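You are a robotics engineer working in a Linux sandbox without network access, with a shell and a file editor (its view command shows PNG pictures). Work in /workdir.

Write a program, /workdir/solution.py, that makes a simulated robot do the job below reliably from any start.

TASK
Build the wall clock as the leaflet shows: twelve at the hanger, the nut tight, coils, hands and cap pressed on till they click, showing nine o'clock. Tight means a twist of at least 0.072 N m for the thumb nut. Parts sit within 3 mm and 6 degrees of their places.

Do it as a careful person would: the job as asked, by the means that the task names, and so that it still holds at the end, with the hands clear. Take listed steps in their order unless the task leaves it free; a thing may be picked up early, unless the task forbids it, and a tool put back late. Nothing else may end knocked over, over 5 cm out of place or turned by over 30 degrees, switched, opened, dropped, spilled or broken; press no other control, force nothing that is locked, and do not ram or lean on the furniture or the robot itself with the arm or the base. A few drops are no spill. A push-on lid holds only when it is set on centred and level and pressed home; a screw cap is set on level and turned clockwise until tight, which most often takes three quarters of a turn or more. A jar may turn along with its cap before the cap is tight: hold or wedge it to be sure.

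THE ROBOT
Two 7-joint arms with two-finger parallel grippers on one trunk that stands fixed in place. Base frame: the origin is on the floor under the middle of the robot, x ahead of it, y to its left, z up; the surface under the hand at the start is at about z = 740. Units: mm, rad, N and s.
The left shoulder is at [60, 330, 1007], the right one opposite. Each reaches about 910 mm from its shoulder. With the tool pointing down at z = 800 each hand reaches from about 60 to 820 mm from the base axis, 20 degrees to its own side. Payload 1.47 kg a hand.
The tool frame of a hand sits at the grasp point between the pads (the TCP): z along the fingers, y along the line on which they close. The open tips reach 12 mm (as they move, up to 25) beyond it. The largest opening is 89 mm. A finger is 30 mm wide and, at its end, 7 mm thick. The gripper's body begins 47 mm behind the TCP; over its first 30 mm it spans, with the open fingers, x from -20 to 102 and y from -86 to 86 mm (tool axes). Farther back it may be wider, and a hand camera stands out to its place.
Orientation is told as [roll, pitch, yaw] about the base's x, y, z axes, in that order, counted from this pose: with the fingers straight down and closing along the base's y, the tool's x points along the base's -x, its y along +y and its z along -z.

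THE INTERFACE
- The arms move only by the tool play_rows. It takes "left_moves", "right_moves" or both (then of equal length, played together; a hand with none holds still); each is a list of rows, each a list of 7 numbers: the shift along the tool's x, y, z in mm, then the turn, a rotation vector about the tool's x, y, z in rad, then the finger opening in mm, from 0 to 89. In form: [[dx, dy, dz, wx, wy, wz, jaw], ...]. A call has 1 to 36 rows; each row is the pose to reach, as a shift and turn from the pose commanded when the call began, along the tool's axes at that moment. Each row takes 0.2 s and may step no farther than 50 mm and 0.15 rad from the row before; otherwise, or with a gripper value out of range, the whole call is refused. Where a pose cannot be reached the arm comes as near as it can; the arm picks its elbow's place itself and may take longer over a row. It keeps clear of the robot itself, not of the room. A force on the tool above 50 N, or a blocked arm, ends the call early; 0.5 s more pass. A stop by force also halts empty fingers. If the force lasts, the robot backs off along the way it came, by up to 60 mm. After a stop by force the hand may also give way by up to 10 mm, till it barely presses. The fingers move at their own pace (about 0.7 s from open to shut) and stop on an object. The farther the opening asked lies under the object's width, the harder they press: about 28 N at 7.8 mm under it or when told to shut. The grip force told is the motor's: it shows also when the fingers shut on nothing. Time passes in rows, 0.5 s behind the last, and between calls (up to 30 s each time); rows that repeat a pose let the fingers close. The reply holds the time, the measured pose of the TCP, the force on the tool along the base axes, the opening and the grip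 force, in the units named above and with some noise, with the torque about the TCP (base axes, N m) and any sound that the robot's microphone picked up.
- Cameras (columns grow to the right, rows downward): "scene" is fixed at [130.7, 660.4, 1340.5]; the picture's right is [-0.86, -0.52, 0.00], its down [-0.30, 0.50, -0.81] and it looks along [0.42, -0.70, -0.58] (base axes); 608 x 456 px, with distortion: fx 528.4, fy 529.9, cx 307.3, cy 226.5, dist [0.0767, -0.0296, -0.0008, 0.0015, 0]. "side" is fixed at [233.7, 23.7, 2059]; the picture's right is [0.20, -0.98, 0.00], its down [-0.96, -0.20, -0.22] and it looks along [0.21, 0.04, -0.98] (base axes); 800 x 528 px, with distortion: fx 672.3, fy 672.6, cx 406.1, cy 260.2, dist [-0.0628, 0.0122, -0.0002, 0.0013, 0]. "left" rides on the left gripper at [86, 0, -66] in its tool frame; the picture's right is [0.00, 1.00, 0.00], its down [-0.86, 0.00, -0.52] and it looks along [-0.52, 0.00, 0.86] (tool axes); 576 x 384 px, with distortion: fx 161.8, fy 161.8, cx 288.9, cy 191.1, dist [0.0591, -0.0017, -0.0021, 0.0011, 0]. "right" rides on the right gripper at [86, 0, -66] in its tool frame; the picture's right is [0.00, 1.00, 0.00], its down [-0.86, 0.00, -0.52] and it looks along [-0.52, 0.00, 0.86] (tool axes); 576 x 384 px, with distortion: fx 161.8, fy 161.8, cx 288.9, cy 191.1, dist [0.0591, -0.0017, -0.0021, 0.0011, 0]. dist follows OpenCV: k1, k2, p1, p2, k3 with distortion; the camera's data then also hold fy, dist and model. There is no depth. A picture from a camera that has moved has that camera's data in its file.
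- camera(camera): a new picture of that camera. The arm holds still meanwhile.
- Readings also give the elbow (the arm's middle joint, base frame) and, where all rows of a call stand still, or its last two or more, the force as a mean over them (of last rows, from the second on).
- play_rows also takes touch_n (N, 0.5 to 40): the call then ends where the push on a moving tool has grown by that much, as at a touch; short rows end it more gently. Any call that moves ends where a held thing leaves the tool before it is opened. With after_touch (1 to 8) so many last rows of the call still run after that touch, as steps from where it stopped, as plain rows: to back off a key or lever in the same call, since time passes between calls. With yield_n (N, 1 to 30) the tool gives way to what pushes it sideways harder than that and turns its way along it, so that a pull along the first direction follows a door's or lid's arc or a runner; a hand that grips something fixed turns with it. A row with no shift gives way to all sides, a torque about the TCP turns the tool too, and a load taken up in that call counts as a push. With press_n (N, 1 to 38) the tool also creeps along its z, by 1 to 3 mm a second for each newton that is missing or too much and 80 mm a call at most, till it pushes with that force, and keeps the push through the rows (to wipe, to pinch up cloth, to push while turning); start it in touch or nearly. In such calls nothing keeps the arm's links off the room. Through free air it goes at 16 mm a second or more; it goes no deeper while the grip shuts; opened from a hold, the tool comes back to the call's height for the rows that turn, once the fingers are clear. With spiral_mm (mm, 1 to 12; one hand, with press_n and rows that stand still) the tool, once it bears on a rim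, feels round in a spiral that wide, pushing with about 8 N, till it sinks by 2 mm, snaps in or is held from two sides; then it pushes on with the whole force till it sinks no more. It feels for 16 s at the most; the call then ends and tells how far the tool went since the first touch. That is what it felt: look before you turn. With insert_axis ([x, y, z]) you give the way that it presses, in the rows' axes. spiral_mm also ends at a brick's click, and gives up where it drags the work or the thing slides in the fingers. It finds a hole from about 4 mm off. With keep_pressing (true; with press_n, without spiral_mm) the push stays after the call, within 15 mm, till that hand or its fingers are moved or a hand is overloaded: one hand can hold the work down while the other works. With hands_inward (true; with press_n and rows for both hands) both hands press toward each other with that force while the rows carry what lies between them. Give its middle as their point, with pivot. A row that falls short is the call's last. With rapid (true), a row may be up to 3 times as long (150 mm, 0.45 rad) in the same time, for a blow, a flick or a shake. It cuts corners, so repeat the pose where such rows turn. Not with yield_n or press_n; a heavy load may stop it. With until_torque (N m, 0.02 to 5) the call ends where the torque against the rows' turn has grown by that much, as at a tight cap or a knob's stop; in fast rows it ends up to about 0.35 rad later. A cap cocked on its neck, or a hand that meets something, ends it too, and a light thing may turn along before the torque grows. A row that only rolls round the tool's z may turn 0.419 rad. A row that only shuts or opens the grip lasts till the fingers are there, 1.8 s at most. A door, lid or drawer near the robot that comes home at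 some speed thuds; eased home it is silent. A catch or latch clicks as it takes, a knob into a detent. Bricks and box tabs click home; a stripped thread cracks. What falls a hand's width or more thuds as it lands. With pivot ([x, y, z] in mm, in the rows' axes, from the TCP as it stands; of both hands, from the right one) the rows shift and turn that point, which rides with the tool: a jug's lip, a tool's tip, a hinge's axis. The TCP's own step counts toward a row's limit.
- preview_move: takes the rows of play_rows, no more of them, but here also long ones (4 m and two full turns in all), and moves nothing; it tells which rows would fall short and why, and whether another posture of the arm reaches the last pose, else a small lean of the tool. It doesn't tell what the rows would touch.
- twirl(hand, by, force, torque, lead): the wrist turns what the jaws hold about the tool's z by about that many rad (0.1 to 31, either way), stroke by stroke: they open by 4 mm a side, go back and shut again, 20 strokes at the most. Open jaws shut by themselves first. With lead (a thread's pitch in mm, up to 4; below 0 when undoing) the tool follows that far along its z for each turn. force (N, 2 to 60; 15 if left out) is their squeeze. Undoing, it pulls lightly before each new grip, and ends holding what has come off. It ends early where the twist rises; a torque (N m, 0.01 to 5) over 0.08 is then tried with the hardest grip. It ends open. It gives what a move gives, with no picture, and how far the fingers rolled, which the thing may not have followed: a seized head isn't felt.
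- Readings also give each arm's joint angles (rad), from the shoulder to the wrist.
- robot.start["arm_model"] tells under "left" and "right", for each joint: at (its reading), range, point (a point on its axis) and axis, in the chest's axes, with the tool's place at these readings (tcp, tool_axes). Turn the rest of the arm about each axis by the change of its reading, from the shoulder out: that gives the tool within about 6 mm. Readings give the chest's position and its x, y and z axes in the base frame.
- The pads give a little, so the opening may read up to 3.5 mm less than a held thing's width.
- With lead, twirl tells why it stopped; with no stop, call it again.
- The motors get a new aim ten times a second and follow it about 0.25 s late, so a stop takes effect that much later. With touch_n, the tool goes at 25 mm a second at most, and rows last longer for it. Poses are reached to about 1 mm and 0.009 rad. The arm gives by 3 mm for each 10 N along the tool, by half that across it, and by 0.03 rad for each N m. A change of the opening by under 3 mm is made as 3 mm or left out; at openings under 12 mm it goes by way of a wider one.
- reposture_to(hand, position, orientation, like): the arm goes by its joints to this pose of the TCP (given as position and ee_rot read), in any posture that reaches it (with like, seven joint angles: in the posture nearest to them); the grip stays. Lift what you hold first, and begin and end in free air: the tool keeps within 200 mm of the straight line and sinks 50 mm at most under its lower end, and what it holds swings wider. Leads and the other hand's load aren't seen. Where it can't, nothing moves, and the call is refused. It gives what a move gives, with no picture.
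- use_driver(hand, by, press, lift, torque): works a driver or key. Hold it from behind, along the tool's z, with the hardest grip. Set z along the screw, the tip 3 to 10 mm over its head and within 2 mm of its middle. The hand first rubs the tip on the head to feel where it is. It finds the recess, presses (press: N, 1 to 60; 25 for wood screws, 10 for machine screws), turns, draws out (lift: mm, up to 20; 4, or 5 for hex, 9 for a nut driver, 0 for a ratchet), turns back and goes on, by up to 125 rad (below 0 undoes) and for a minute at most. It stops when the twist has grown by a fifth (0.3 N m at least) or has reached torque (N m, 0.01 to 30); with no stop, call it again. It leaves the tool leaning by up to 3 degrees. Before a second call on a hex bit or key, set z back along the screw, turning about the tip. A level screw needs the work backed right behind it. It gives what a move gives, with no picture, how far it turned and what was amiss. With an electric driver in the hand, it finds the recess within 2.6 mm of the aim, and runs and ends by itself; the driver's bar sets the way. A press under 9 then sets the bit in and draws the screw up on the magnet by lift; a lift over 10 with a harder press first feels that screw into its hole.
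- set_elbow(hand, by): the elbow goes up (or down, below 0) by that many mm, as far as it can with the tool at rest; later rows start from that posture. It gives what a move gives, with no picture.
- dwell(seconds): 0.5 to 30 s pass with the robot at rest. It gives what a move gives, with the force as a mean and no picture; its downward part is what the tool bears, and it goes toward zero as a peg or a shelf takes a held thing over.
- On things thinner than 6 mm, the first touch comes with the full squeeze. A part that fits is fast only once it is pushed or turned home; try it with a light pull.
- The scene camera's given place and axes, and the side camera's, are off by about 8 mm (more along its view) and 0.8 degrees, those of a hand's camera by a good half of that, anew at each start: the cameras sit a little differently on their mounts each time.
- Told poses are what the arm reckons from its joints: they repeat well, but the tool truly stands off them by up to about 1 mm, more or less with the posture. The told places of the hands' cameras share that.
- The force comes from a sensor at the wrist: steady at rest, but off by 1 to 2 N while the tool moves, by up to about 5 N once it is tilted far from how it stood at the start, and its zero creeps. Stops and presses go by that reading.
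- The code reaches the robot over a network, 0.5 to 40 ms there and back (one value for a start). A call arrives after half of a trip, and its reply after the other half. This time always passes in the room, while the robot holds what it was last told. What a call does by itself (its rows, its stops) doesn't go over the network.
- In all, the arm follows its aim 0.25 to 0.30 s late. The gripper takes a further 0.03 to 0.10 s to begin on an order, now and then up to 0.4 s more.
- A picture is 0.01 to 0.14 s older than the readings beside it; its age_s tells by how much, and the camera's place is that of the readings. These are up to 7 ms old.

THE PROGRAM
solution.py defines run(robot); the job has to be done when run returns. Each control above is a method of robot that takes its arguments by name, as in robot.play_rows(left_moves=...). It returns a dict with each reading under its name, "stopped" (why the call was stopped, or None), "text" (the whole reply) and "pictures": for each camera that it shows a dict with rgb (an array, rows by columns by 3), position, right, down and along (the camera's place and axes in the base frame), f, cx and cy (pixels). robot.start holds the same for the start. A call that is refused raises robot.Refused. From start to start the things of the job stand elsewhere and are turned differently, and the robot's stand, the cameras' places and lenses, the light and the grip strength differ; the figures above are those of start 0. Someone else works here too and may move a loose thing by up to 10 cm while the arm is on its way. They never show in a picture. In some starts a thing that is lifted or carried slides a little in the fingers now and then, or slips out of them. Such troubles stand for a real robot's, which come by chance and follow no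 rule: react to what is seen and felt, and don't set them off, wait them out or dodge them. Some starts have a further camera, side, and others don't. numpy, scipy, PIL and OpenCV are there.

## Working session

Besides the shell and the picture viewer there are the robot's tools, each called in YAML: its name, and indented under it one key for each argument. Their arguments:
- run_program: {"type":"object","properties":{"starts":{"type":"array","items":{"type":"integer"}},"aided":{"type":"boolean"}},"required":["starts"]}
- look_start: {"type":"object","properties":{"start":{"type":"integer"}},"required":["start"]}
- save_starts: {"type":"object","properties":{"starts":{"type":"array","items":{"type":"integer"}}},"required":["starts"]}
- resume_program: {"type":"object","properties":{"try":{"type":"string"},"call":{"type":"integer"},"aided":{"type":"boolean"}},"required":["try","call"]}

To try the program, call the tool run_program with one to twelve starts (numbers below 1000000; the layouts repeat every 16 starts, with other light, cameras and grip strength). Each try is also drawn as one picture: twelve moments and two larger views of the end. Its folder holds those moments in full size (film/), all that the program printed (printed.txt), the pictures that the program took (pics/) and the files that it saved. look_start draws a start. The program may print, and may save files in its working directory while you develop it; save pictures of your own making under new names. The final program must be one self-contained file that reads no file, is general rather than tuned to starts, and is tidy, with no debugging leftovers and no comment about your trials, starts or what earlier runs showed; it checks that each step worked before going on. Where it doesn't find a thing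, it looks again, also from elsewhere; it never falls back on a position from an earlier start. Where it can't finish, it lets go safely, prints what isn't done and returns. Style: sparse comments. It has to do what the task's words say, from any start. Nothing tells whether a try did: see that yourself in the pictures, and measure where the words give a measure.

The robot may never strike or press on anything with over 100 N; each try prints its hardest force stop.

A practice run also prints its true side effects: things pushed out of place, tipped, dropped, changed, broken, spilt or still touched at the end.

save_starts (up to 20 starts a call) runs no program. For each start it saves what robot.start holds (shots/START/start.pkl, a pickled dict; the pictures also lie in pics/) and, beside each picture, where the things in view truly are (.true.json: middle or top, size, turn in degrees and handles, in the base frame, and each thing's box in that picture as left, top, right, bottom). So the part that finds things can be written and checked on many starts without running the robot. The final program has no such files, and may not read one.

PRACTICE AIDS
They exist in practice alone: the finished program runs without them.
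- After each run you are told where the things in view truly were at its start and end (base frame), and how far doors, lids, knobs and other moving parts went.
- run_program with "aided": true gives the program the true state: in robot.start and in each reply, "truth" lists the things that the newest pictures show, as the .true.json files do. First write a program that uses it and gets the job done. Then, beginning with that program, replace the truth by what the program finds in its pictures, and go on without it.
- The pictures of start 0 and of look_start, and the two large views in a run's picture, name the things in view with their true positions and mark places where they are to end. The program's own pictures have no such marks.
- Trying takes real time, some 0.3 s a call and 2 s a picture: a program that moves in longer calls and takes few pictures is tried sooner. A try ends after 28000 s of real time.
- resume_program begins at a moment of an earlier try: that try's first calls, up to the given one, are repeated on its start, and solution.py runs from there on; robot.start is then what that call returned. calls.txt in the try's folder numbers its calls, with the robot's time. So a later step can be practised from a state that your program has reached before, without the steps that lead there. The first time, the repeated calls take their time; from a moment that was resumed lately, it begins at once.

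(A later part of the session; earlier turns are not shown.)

run_program:
  starts: [100,101,102,103,104,105,106,107,108,109,110,111]
  aided: false

```text
start 100: the program ran to its end; ended at 2799 s after 1133 calls; force stops 0; side effects: none; picture: runs/047_start100/film.png
truly, at the start (base frame, mm): clock movement middle [714.0, -14.0, 776.0], turned -5.0 degrees; pink clock face middle [593.0, 335.0, 768.0], turned -140.0 degrees; hour coil middle [420.0, -5.0, 748.0], turned -25.0 degrees; hour coil middle [409.0, -71.0, 748.0], turned -153.0 degrees; hour coil middle [543.0, 15.0, 760.0], turned -90.0 degrees; hour coil middle [543.0, -45.0, 760.0], turned -90.0 degrees; thumb nut middle [543.0, -105.0, 756.0], turned -90.0 degrees; hour hand middle [610.0, -22.0, 755.0], turned -98.0 degrees; minute hand middle [665.0, -101.0, 755.0], turned -43.0 degrees; pearl cap middle [523.0, -155.0, 746.0], turned 96.0 degrees; clock case middle [571.0, 140.0, 769.0], turned -90.0 degrees; green work board middle [593.0, 140.0, 757.0], turned -90.0 degrees
truly, at the end (base frame, mm): clock movement middle [548.0, 141.0, 785.0], turned -91.0 degrees; pink clock face middle [556.0, 140.0, 782.0], turned -90.0 degrees; hour coil middle [556.0, 81.0, 788.0], turned -67.0 degrees; hour coil middle [496.0, 141.0, 788.0], turned -24.0 degrees; hour coil middle [616.0, 140.0, 788.0], turned -46.0 degrees; hour coil middle [557.0, 201.0, 788.0], turned 47.0 degrees; thumb nut middle [556.0, 141.0, 784.0], turned -69.0 degrees; hour hand middle [556.0, 153.0, 793.0], turned -89.0 degrees; minute hand middle [576.0, 141.0, 801.0], turned -91.0 degrees; pearl cap middle [556.0, 141.0, 810.0], turned 33.0 degrees; clock case middle [569.0, 140.0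, 769.0], turned -90.0 degrees
Once more, as the face has slid in the fingers
Once more, as the coil slipped in the fingers
Once more, as the nut slipped in the fingers
Once more, as something is in the way of the fingers at the cap
Once more, as the grip missed the cap
Once more, as the cap isn't felt where it was seen
The clock is built.

start 101: the program ran to its end; ended at 1322 s after 505 calls; force stops 0; side effects: none; picture: runs/047_start101/film.png
truly, at the start (base frame, mm): clock movement middle [760.0, -33.0, 776.0], turned 41.0 degrees; pink clock face middle [643.0, 335.0, 768.0], turned -140.0 degrees; hour coil middle [470.0, 106.0, 748.0], turned 8.0 degrees; hour coil middle [473.0, -34.0, 748.0], turned 92.0 degrees; hour coil middle [593.0, 15.0, 760.0], turned -90.0 degrees; hour coil middle [561.0, -37.0, 760.0], turned -33.0 degrees; thumb nut middle [593.0, -105.0, 756.0], turned -90.0 degrees; hour hand middle [660.0, -22.0, 755.0], turned -98.0 degrees; minute hand middle [660.0, -93.0, 755.0], turned 50.0 degrees; pearl cap middle [507.0, -99.0, 758.0], turned 28.0 degrees; clock case middle [621.0, 140.0, 769.0], turned -90.0 degrees; green work board middle [643.0, 140.0, 757.0], turned -90.0 degrees
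truly, at the end (base frame, mm): clock movement middle [598.0, 142.0, 785.0], turned -91.0 degrees; pink clock face middle [606.0, 141.0, 782.0], turned -90.0 degrees; hour coil middle [547.0, 141.0, 788.0], turned -146.0 degrees; hour coil middle [606.0, 81.0, 788.0], turned 46.0 degrees; hour coil middle [667.0, 140.0, 788.0], turned -69.0 degrees; hour coil middle [607.0, 201.0, 788.0], turned 85.0 degrees; thumb nut middle [606.0, 141.0, 784.0], turned -74.0 degrees; hour hand middle [606.0, 154.0, 793.0], turned -91.0 degrees; minute hand middle [626.0, 141.0, 801.0], turned -91.0 degrees; pearl cap middle [606.0, 141.0, 810.0], turned 56.0 degrees
The clock is built.

start 102: the program ran to its end; ended at 1435 s after 555 calls; force stops 0; side effects: none; picture: runs/047_start102/film.png
truly, at the start (base frame, mm): clock movement middle [717.0, -24.0, 776.0], turned 175.0 degrees; pink clock face middle [643.0, 335.0, 768.0], turned -140.0 degrees; hour coil middle [478.0, 85.0, 748.0], turned 75.0 degrees; hour coil middle [517.0, -16.0, 760.0], turned 160.0 degrees; hour coil middle [563.0, 20.0, 760.0], turned -180.0 degrees; hour coil middle [593.0, -45.0, 760.0], turned -90.0 degrees; thumb nut middle [593.0, -105.0, 756.0], turned -90.0 degrees; hour hand middle [660.0, -22.0, 755.0], turned -98.0 degrees; minute hand middle [636.0, -101.0, 755.0], turned -149.0 degrees; pearl cap middle [552.0, -164.0, 746.0], turned -73.0 degrees; clock case middle [621.0, 140.0, 769.0], turned -90.0 degrees; green work board middle [643.0, 140.0, 757.0], turned -90.0 degrees
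truly, at the end (base frame, mm): clock movement middle [599.0, 141.0, 785.0], turned -91.0 degrees; pink clock face middle [607.0, 141.0, 782.0], turned -91.0 degrees; hour coil middle [608.0, 201.0, 788.0], turned -159.0 degrees; hour coil middle [667.0, 141.0, 788.0], turned -170.0 degrees; hour coil middle [607.0, 81.0, 788.0], turned 111.0 degrees; hour coil middle [547.0, 142.0, 788.0], turned 112.0 degrees; thumb nut middle [607.0, 141.0, 784.0], turned -118.0 degrees; hour hand middle [606.0, 153.0, 793.0], turned -88.0 degrees; minute hand middle [626.0, 140.0, 801.0], turned -92.0 degrees; pearl cap middle [607.0, 141.0, 810.0], turned 9.0 degrees
The clock is built.

start 103: the program ran to its end; ended at 1466 s after 581 calls; force stops 0; side effects: none; picture: runs/047_start103/film.png
truly, at the start (base frame, mm): clock movement middle [765.0, 51.0, 776.0], turned 176.0 degrees; pink clock face middle [643.0, 335.0, 768.0], turned -140.0 degrees; hour coil middle [490.0, 94.0, 752.0], turned 118.0 degrees; hour coil middle [476.0, -33.0, 748.0], turned -98.0 degrees; hour coil middle [574.0, 31.0, 760.0], turned 173.0 degrees; hour coil middle [584.0, -11.0, 760.0], turned -67.0 degrees; thumb nut middle [584.0, -130.0, 756.0], turned 29.0 degrees; hour hand middle [632.0, -32.0, 755.0], turned -172.0 degrees; minute hand middle [642.0, -106.0, 755.0], turned -41.0 degrees; pearl cap middle [380.0, -70.0, 746.0], turned 10.0 degrees; clock case middle [621.0, 140.0, 769.0], turned -90.0 degrees; green work board middle [643.0, 140.0, 757.0], turned -90.0 degrees
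truly, at the end (base frame, mm): clock movement middle [598.0, 140.0, 785.0], turned -90.0 degrees; pink clock face middle [605.0, 140.0, 782.0], turned -90.0 degrees; hour coil middle [666.0, 140.0, 788.0], turned 178.0 degrees; hour coil middle [606.0, 80.0, 788.0], turned -158.0 degrees; hour coil middle [546.0, 140.0, 788.0], turned -23.0 degrees; hour coil middle [606.0, 200.0, 788.0], turned 66.0 degrees; thumb nut middle [606.0, 140.0, 784.0], turned 30.0 degrees; hour hand middle [605.0, 153.0, 793.0], turned -88.0 degrees; minute hand middle [626.0, 141.0, 801.0], turned -89.0 degrees; pearl cap middle [606.0, 140.0, 810.0], turned 52.0 degrees
Once more, as the coil slipped in the fingers
Once more, as the hour hand has slid in the fingers
The clock is built.

start 104: the program ran to its end; ended at 1415 s after 553 calls; force stops 0; side effects: none; picture: runs/047_start104/film.png
truly, at the start (base frame, mm): clock movement middle [733.0, 7.0, 776.0], turned 12.0 degrees; pink clock face middle [643.0, 335.0, 768.0], turned -140.0 degrees; hour coil middle [514.0, 9.0, 760.0], turned -94.0 degrees; hour coil middle [548.0, -71.0, 760.0], turned 31.0 degrees; hour coil middle [593.0, 15.0, 760.0], turned -90.0 degrees; hour coil middle [593.0, -45.0, 760.0], turned -90.0 degrees; thumb nut middle [593.0, -105.0, 756.0], turned -90.0 degrees; hour hand middle [631.0, -29.0, 755.0], turned 94.0 degrees; minute hand middle [738.0, -104.0, 755.0], turned -60.0 degrees; pearl cap middle [599.0, -179.0, 746.0], turned -72.0 degrees; clock case middle [621.0, 140.0, 769.0], turned -90.0 degrees; green work board middle [643.0, 140.0, 757.0], turned -90.0 degrees
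truly, at the end (base frame, mm): clock movement middle [599.0, 141.0, 785.0], turned -90.0 degrees; pink clock face middle [607.0, 141.0, 782.0], turned -90.0 degrees; hour coil middle [668.0, 141.0, 788.0], turned -67.0 degrees; hour coil middle [608.0, 81.0, 788.0], turned -36.0 degrees; hour coil middle [608.0, 201.0, 788.0], turned 4.0 degrees; hour coil middle [548.0, 141.0, 788.0], turned 90.0 degrees; thumb nut middle [607.0, 141.0, 784.0], turned -72.0 degrees; hour hand middle [608.0, 154.0, 793.0], turned -91.0 degrees; minute hand middle [627.0, 141.0, 801.0], turned -90.0 degrees; pearl cap middle [607.0, 141.0, 810.0], turned -129.0 degrees
The clock is built.

start 105: the program ran to its end; ended at 1423 s after 571 calls; force stops 0; side effects: none; picture: runs/047_start105/film.png
truly, at the start (base frame, mm): clock movement middle [680.0, -79.0, 776.0], turned 113.0 degrees; pink clock face middle [593.0, 285.0, 768.0], turned -140.0 degrees; hour coil middle [436.0, -15.0, 748.0], turned -81.0 degrees; hour coil middle [390.0, -83.0, 748.0], turned -65.0 degrees; hour coil middle [506.0, -17.0, 760.0], turned -4.0 degrees; hour coil middle [543.0, -95.0, 760.0], turned -90.0 degrees; thumb nut middle [523.0, -160.0, 756.0], turned 123.0 degrees; hour hand middle [610.0, -72.0, 755.0], turned -98.0 degrees; minute hand middle [633.0, -153.0, 755.0], turned -84.0 degrees; pearl cap middle [331.0, -87.0, 746.0], turned -83.0 degrees; clock case middle [571.0, 90.0, 769.0], turned -90.0 degrees; green work board middle [593.0, 90.0, 757.0], turned -90.0 degrees
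truly, at the end (base frame, mm): clock movement middle [548.0, 92.0, 785.0], turned -90.0 degrees; pink clock face middle [556.0, 91.0, 782.0], turned -90.0 degrees; hour coil middle [557.0, 31.0, 788.0], turned -145.0 degrees; hour coil middle [617.0, 91.0, 788.0], turned -22.0 degrees; hour coil middle [497.0, 91.0, 788.0], turned -144.0 degrees; hour coil middle [557.0, 151.0, 788.0], turned 67.0 degrees; thumb nut middle [556.0, 92.0, 784.0], turned 134.0 degrees; hour hand middle [556.0, 104.0, 793.0], turned -90.0 degrees; minute hand middle [576.0, 91.0, 801.0], turned -91.0 degrees; pearl cap middle [556.0, 92.0, 810.0], turned -40.0 degrees
Once more, as the face slipped in the fingers
The clock is built.

start 106: the program ran to its end; ended at 1309 s after 519 calls; force stops 0; side effects: none; picture: runs/047_start106/film.png
truly, at the start (base frame, mm): clock movement middle [763.0, 160.0, 776.0], turned 24.0 degrees; pink clock face middle [643.0, 335.0, 768.0], turned -140.0 degrees; hour coil middle [483.0, -9.0, 748.0], turned 17.0 degrees; hour coil middle [520.0, -52.0, 760.0], turned 154.0 degrees; hour coil middle [593.0, 15.0, 760.0], turned -90.0 degrees; hour coil middle [564.0, -40.0, 760.0], turned 110.0 degrees; thumb nut middle [548.0, -137.0, 756.0], turned -118.0 degrees; hour hand middle [656.0, -41.0, 755.0], turned -41.0 degrees; minute hand middle [686.0, -126.0, 755.0], turned -96.0 degrees; pearl cap middle [356.0, -45.0, 746.0], turned -52.0 degrees; clock case middle [621.0, 140.0, 769.0], turned -90.0 degrees; green work board middle [643.0, 140.0, 757.0], turned -90.0 degrees
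truly, at the end (base frame, mm): clock movement middle [598.0, 141.0, 785.0], turned -90.0 degrees; pink clock face middle [606.0, 141.0, 782.0], turned -90.0 degrees; hour coil middle [547.0, 141.0, 788.0], turned -133.0 degrees; hour coil middle [667.0, 141.0, 788.0], turned -159.0 degrees; hour coil middle [607.0, 201.0, 788.0], turned 23.0 degrees; hour coil middle [606.0, 81.0, 788.0], turned 53.0 degrees; thumb nut middle [606.0, 141.0, 784.0], turned -105.0 degrees; hour hand middle [606.0, 154.0, 793.0], turned -91.0 degrees; minute hand middle [626.0, 142.0, 801.0], turned -89.0 degrees; pearl cap middle [606.0, 141.0, 810.0], turned -23.0 degrees
The clock is built.

start 107: the program ran to its end; ended at 1587 s after 618 calls; force stops 0; side effects: none; picture: runs/047_start107/film.png
truly, at the start (base frame, mm): clock movement middle [754.0, -119.0, 776.0], turned 29.0 degrees; pink clock face middle [643.0, 235.0, 768.0], turned -140.0 degrees; hour coil middle [473.0, -2.0, 748.0], turned -100.0 degrees; hour coil middle [541.0, -106.0, 760.0], turned -50.0 degrees; hour coil middle [593.0, -85.0, 760.0], turned -90.0 degrees; hour coil middle [593.0, -145.0, 760.0], turned -90.0 degrees; thumb nut middle [561.0, -216.0, 756.0], turned 151.0 degrees; hour hand middle [655.0, -127.0, 755.0], turned 68.0 degrees; minute hand middle [617.0, -190.0, 755.0], turned 110.0 degrees; pearl cap middle [470.0, -195.0, 746.0], turned 88.0 degrees; clock case middle [621.0, 40.0, 769.0], turned -90.0 degrees; green work board middle [643.0, 40.0, 757.0], turned -90.0 degrees
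truly, at the end (base frame, mm): clock movement middle [599.0, 41.0, 785.0], turned -91.0 degrees; pink clock face middle [606.0, 42.0, 782.0], turned -90.0 degrees; hour coil middle [667.0, 41.0, 788.0], turned -69.0 degrees; hour coil middle [607.0, -19.0, 788.0], turned -100.0 degrees; hour coil middle [607.0, 101.0, 788.0], turned 45.0 degrees; hour coil middle [547.0, 41.0, 788.0], turned 135.0 degrees; thumb nut middle [607.0, 41.0, 784.0], turned 60.0 degrees; hour hand middle [607.0, 54.0, 793.0], turned -91.0 degrees; minute hand middle [627.0, 42.0, 801.0], turned -89.0 degrees; pearl cap middle [607.0, 41.0, 810.0], turned -101.0 degrees
Once more, as the minute hand has slid in the fingers
The clock is built.

start 108: the program ran to its end; ended at 1377 s after 533 calls; force stops 0; side effects: none; picture: runs/047_start108/film.png
truly, at the start (base frame, mm): clock movement middle [775.0, 119.0, 776.0], turned -2.0 degrees; pink clock face middle [643.0, 285.0, 768.0], turned -140.0 degrees; hour coil middle [509.0, -17.0, 760.0], turned -67.0 degrees; hour coil middle [504.0, -93.0, 760.0], turned -172.0 degrees; hour coil middle [574.0, -15.0, 760.0], turned -100.0 degrees; hour coil middle [593.0, -95.0, 760.0], turned -90.0 degrees; thumb nut middle [576.0, -183.0, 756.0], turned -27.0 degrees; hour hand middle [638.0, -103.0, 755.0], turned 77.0 degrees; minute hand middle [752.0, -169.0, 755.0], turned -6.0 degrees; pearl cap middle [554.0, -148.0, 758.0], turned 115.0 degrees; clock case middle [621.0, 90.0, 769.0], turned -90.0 degrees; green work board middle [643.0, 90.0, 757.0], turned -90.0 degrees
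truly, at the end (base frame, mm): clock movement middle [598.0, 92.0, 785.0], turned -91.0 degrees; pink clock face middle [606.0, 91.0, 782.0], turned -90.0 degrees; hour coil middle [666.0, 90.0, 788.0], turned -23.0 degrees; hour coil middle [546.0, 92.0, 788.0], turned 64.0 degrees; hour coil middle [606.0, 31.0, 788.0], turned 145.0 degrees; hour coil middle [607.0, 151.0, 788.0], turned 45.0 degrees; thumb nut middle [606.0, 92.0, 784.0], turned -88.0 degrees; hour hand middle [606.0, 104.0, 793.0], turned -91.0 degrees; minute hand middle [626.0, 91.0, 801.0], turned -91.0 degrees; pearl cap middle [606.0, 92.0, 810.0], turned 83.0 degrees
The clock is built.

start 109: the program ran to its end; ended at 1283 s after 522 calls; force stops 0; side effects: none; picture: runs/047_start109/film.png
truly, at the start (base frame, mm): clock movement middle [719.0, 104.0, 776.0], turned -16.0 degrees; pink clock face middle [593.0, 335.0, 768.0], turned -140.0 degrees; hour coil middle [395.0, 30.0, 748.0], turned 113.0 degrees; hour coil middle [440.0, -67.0, 753.0], turned -89.0 degrees; hour coil middle [543.0, 15.0, 760.0], turned -90.0 degrees; hour coil middle [543.0, -45.0, 760.0], turned -90.0 degrees; thumb nut middle [543.0, -105.0, 756.0], turned -90.0 degrees; hour hand middle [588.0, -7.0, 755.0], turned -135.0 degrees; minute hand middle [663.0, -96.0, 755.0], turned -159.0 degrees; pearl cap middle [476.0, -154.0, 746.0], turned -106.0 degrees; clock case middle [571.0, 140.0, 769.0], turned -90.0 degrees; green work board middle [593.0, 140.0, 757.0], turned -90.0 degrees
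truly, at the end (base frame, mm): clock movement middle [549.0, 142.0, 785.0], turned -91.0 degrees; pink clock face middle [557.0, 142.0, 782.0], turned -90.0 degrees; hour coil middle [557.0, 82.0, 788.0], turned 67.0 degrees; hour coil middle [497.0, 142.0, 788.0], turned -82.0 degrees; hour coil middle [558.0, 202.0, 788.0], turned 23.0 degrees; hour coil middle [617.0, 141.0, 788.0], turned -46.0 degrees; thumb nut middle [557.0, 142.0, 784.0], turned -77.0 degrees; hour hand middle [557.0, 154.0, 793.0], turned -92.0 degrees; minute hand middle [577.0, 142.0, 801.0], turned -90.0 degrees; pearl cap middle [557.0, 142.0, 810.0], turned -60.0 degrees; clock case middle [570.0, 141.0, 769.0], turned -91.0 degrees
The clock is built.

start 110: the program ran to its end; ended at 1910 s after 730 calls; force stops 0; side effects: none; picture: runs/047_start110/film.png
truly, at the start (base frame, mm): clock movement middle [772.0, -14.0, 776.0], turned -9.0 degrees; pink clock face middle [643.0, 335.0, 768.0], turned -140.0 degrees; hour coil middle [538.0, 15.0, 760.0], turned -90.0 degrees; hour coil middle [552.0, -33.0, 760.0], turned 8.0 degrees; hour coil middle [593.0, 15.0, 760.0], turned -90.0 degrees; hour coil middle [593.0, -45.0, 760.0], turned -90.0 degrees; thumb nut middle [577.0, -85.0, 756.0], turned -77.0 degrees; hour hand middle [711.0, -50.0, 755.0], turned 70.0 degrees; minute hand middle [669.0, -148.0, 752.0], turned 26.0 degrees; pearl cap middle [490.0, -112.0, 746.0], turned -67.0 degrees; clock case middle [621.0, 140.0, 769.0], turned -90.0 degrees; green work board middle [643.0, 140.0, 757.0], turned -90.0 degrees
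truly, at the end (base frame, mm): clock movement middle [598.0, 140.0, 785.0], turned -91.0 degrees; pink clock face middle [606.0, 141.0, 782.0], turned -90.0 degrees; hour coil middle [666.0, 141.0, 788.0], turned -67.0 degrees; hour coil middle [606.0, 80.0, 788.0], turned -62.0 degrees; hour coil middle [606.0, 200.0, 788.0], turned 22.0 degrees; hour coil middle [546.0, 140.0, 788.0], turned 112.0 degrees; thumb nut middle [606.0, 140.0, 784.0], turned -67.0 degrees; hour hand middle [606.0, 153.0, 793.0], turned -91.0 degrees; minute hand middle [626.0, 140.0, 801.0], turned -90.0 degrees; pearl cap middle [606.0, 140.0, 810.0], turned 128.0 degrees
Once more, as the minute hand slipped in the fingers
Once more, as the cap doesn't go on
Once more, as the cap doesn't go on
The clock is built.

start 111: the program ran to its end; ended at 1886 s after 745 calls; force stops 0; side effects: none; picture: runs/047_start111/film.png
truly, at the start (base frame, mm): clock movement middle [656.0, -66.0, 776.0], turned 106.0 degrees; pink clock face middle [593.0, 335.0, 768.0], turned -140.0 degrees; hour coil middle [488.0, 15.0, 760.0], turned -90.0 degrees; hour coil middle [458.0, -27.0, 760.0], turned 101.0 degrees; hour coil middle [543.0, 15.0, 760.0], turned -90.0 degrees; hour coil middle [513.0, -45.0, 760.0], turned -120.0 degrees; thumb nut middle [543.0, -105.0, 756.0], turned -90.0 degrees; hour hand middle [587.0, -31.0, 755.0], turned -48.0 degrees; minute hand middle [665.0, -147.0, 745.0], turned -98.0 degrees; pearl cap middle [465.0, -81.0, 758.0], turned -56.0 degrees; clock case middle [571.0, 140.0, 769.0], turned -90.0 degrees; green work board middle [593.0, 140.0, 757.0], turned -90.0 degrees
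truly, at the end (base frame, mm): clock movement middle [548.0, 142.0, 785.0], turned -91.0 degrees; pink clock face middle [556.0, 142.0, 782.0], turned -91.0 degrees; hour coil middle [617.0, 140.0, 788.0], turned -67.0 degrees; hour coil middle [497.0, 142.0, 788.0], turned -48.0 degrees; hour coil middle [556.0, 81.0, 788.0], turned -157.0 degrees; hour coil middle [558.0, 201.0, 788.0], turned 21.0 degrees; thumb nut middle [556.0, 142.0, 784.0], turned -77.0 degrees; hour hand middle [556.0, 154.0, 792.0], turned -89.0 degrees; minute hand middle [576.0, 141.0, 801.0], turned -91.0 degrees; pearl cap middle [556.0, 142.0, 810.0], turned -23.0 degrees; clock case middle [570.0, 141.0, 769.0], turned -91.0 degrees
Once more, as the grip missed the minute hand
Once more, as the grip missed the minute hand
Once more, as the minute hand slipped in the fingers
Once more, as the minute hand slipped in the fingers
The clock is built.
```

View /workdir/runs/047_start100/film.png

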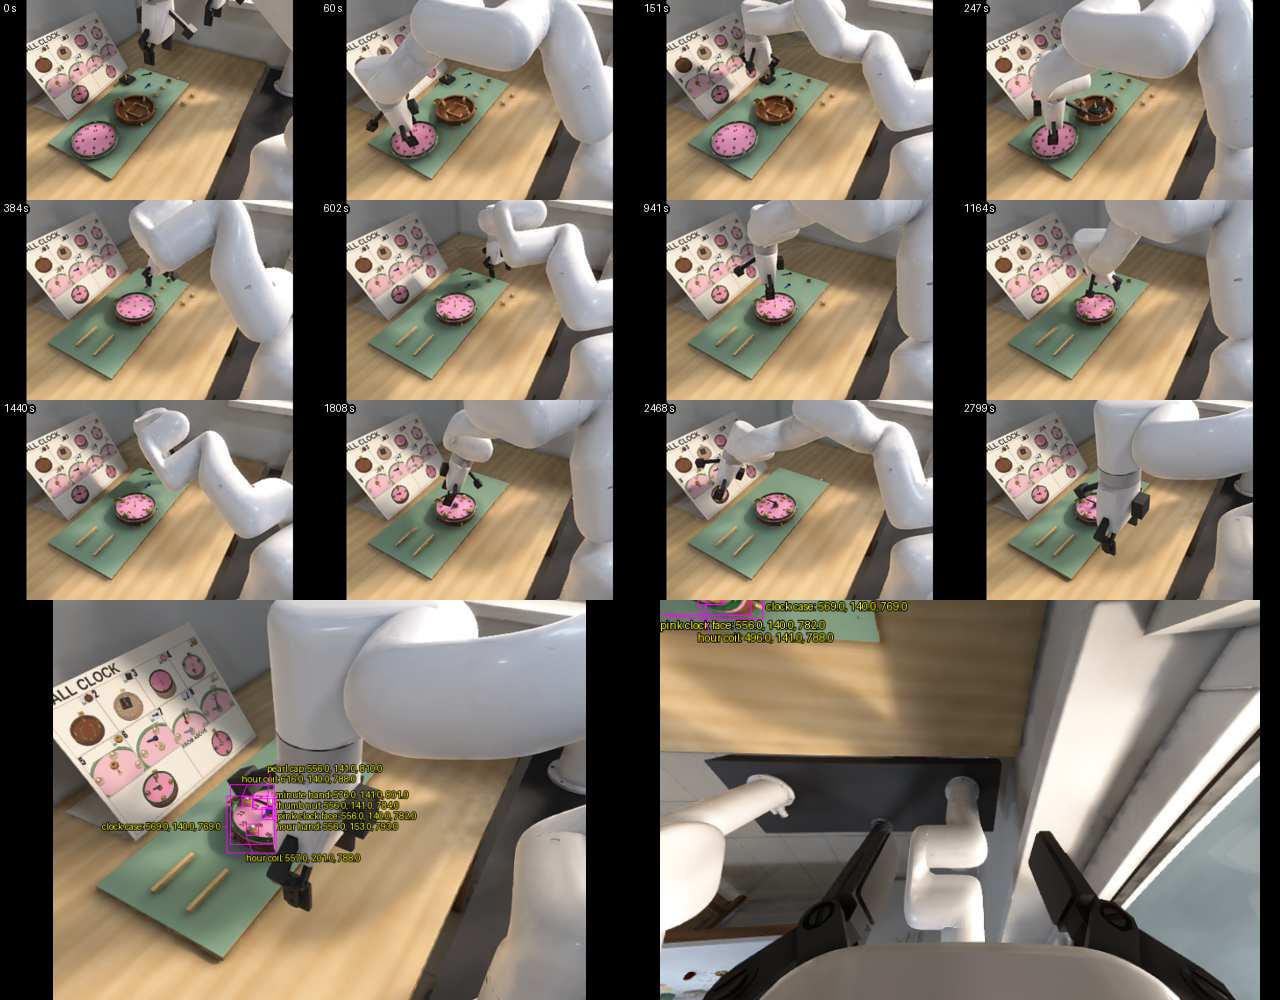

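```bash
cd /workdir; ls runs/047_start100 runs/047_start100/film; grep -n -i twirl runs/047_start101/calls.txt | cut -c1-400 | tail -4; sed -n 1,3p runs/047_start101/calls.txt | cut -c1-300; grep -n "def listen" -A16 p4_arm.py
```

```text
runs/047_start100:
calls.txt
film
film.png
pics
printed.txt
solution.py

runs/047_start100/film:
00_0s.png
01_60s.png
02_151s.png
03_247s.png
04_384s.png
05_602s.png
06_941s.png
07_1164s.png
08_1440s.png
09_1808s.png
10_2468s.png
11_2799s.png
341:341 879.2 s twirl
344:344 907.3 s twirl
347:347 927.6 s twirl
350:350 961.2 s twirl
1 3.5 s reposture_to
2 7.0 s reposture_to
3 11.0 s play_rows
28:    def listen(self, text):
29-        """A part snaps as it goes home and pops as it comes off again."""
30-        home, off = max(text.rfind("snap"), text.rfind("rose to the torque")), text.rfind("pop")
31-        if home != off:
32-            self.fastened = home > off
33-
34-    def read(self, reply, path=None):
35-        """Takes in a reply. Rows count from the commanded pose, so that is tracked beside the reached one."""
36-        self.stopped, text = reply.get("stopped"), reply.get("text", "")
37-        self.listen(text)
38-        self.p = np.array(reply[self.side + "_position"], float)
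39-        self.axes = Rotation.from_euler("xyz", reply[self.side + "_ee_rot"]).as_matrix() @ DOWN
40-        self.width = reply[self.side + "_gripper_width"]
41-        self.q = np.array(reply[self.side + "_joint angles"], float)
42-        aim = None
43-        if path and "out of reach" not in text and "now the measured" not in text:
44-            aim = path[-1]
```

```bash
cd /workdir && python3 - <<'EOF'
import glob, cv2, numpy as np
tiles=[]
for s in range(100,112):
    f=sorted(glob.glob(f'runs/047_start{s}/pics/*left*.png'), key=lambda n:int(n.split('/')[-1].split('_')[0]))[-2]
    im=cv2.imread(f); im=cv2.resize(im[0:260,118:458],(408,312),interpolation=cv2.INTER_CUBIC)
    cv2.putText(im,str(s),(5,22),0,0.7,(0,255,255),2); tiles.append(im)
cv2.imwrite('final_ends.png',np.vstack([np.hstack(tiles[i:i+4]) for i in (0,4,8)]))
EOF
cmp solution.py runs/047_start100/solution.py && echo same; ls runs/047_start100/pics | tail -3
```

```text
same
996_left.png
998_left.json
998_left.png
```

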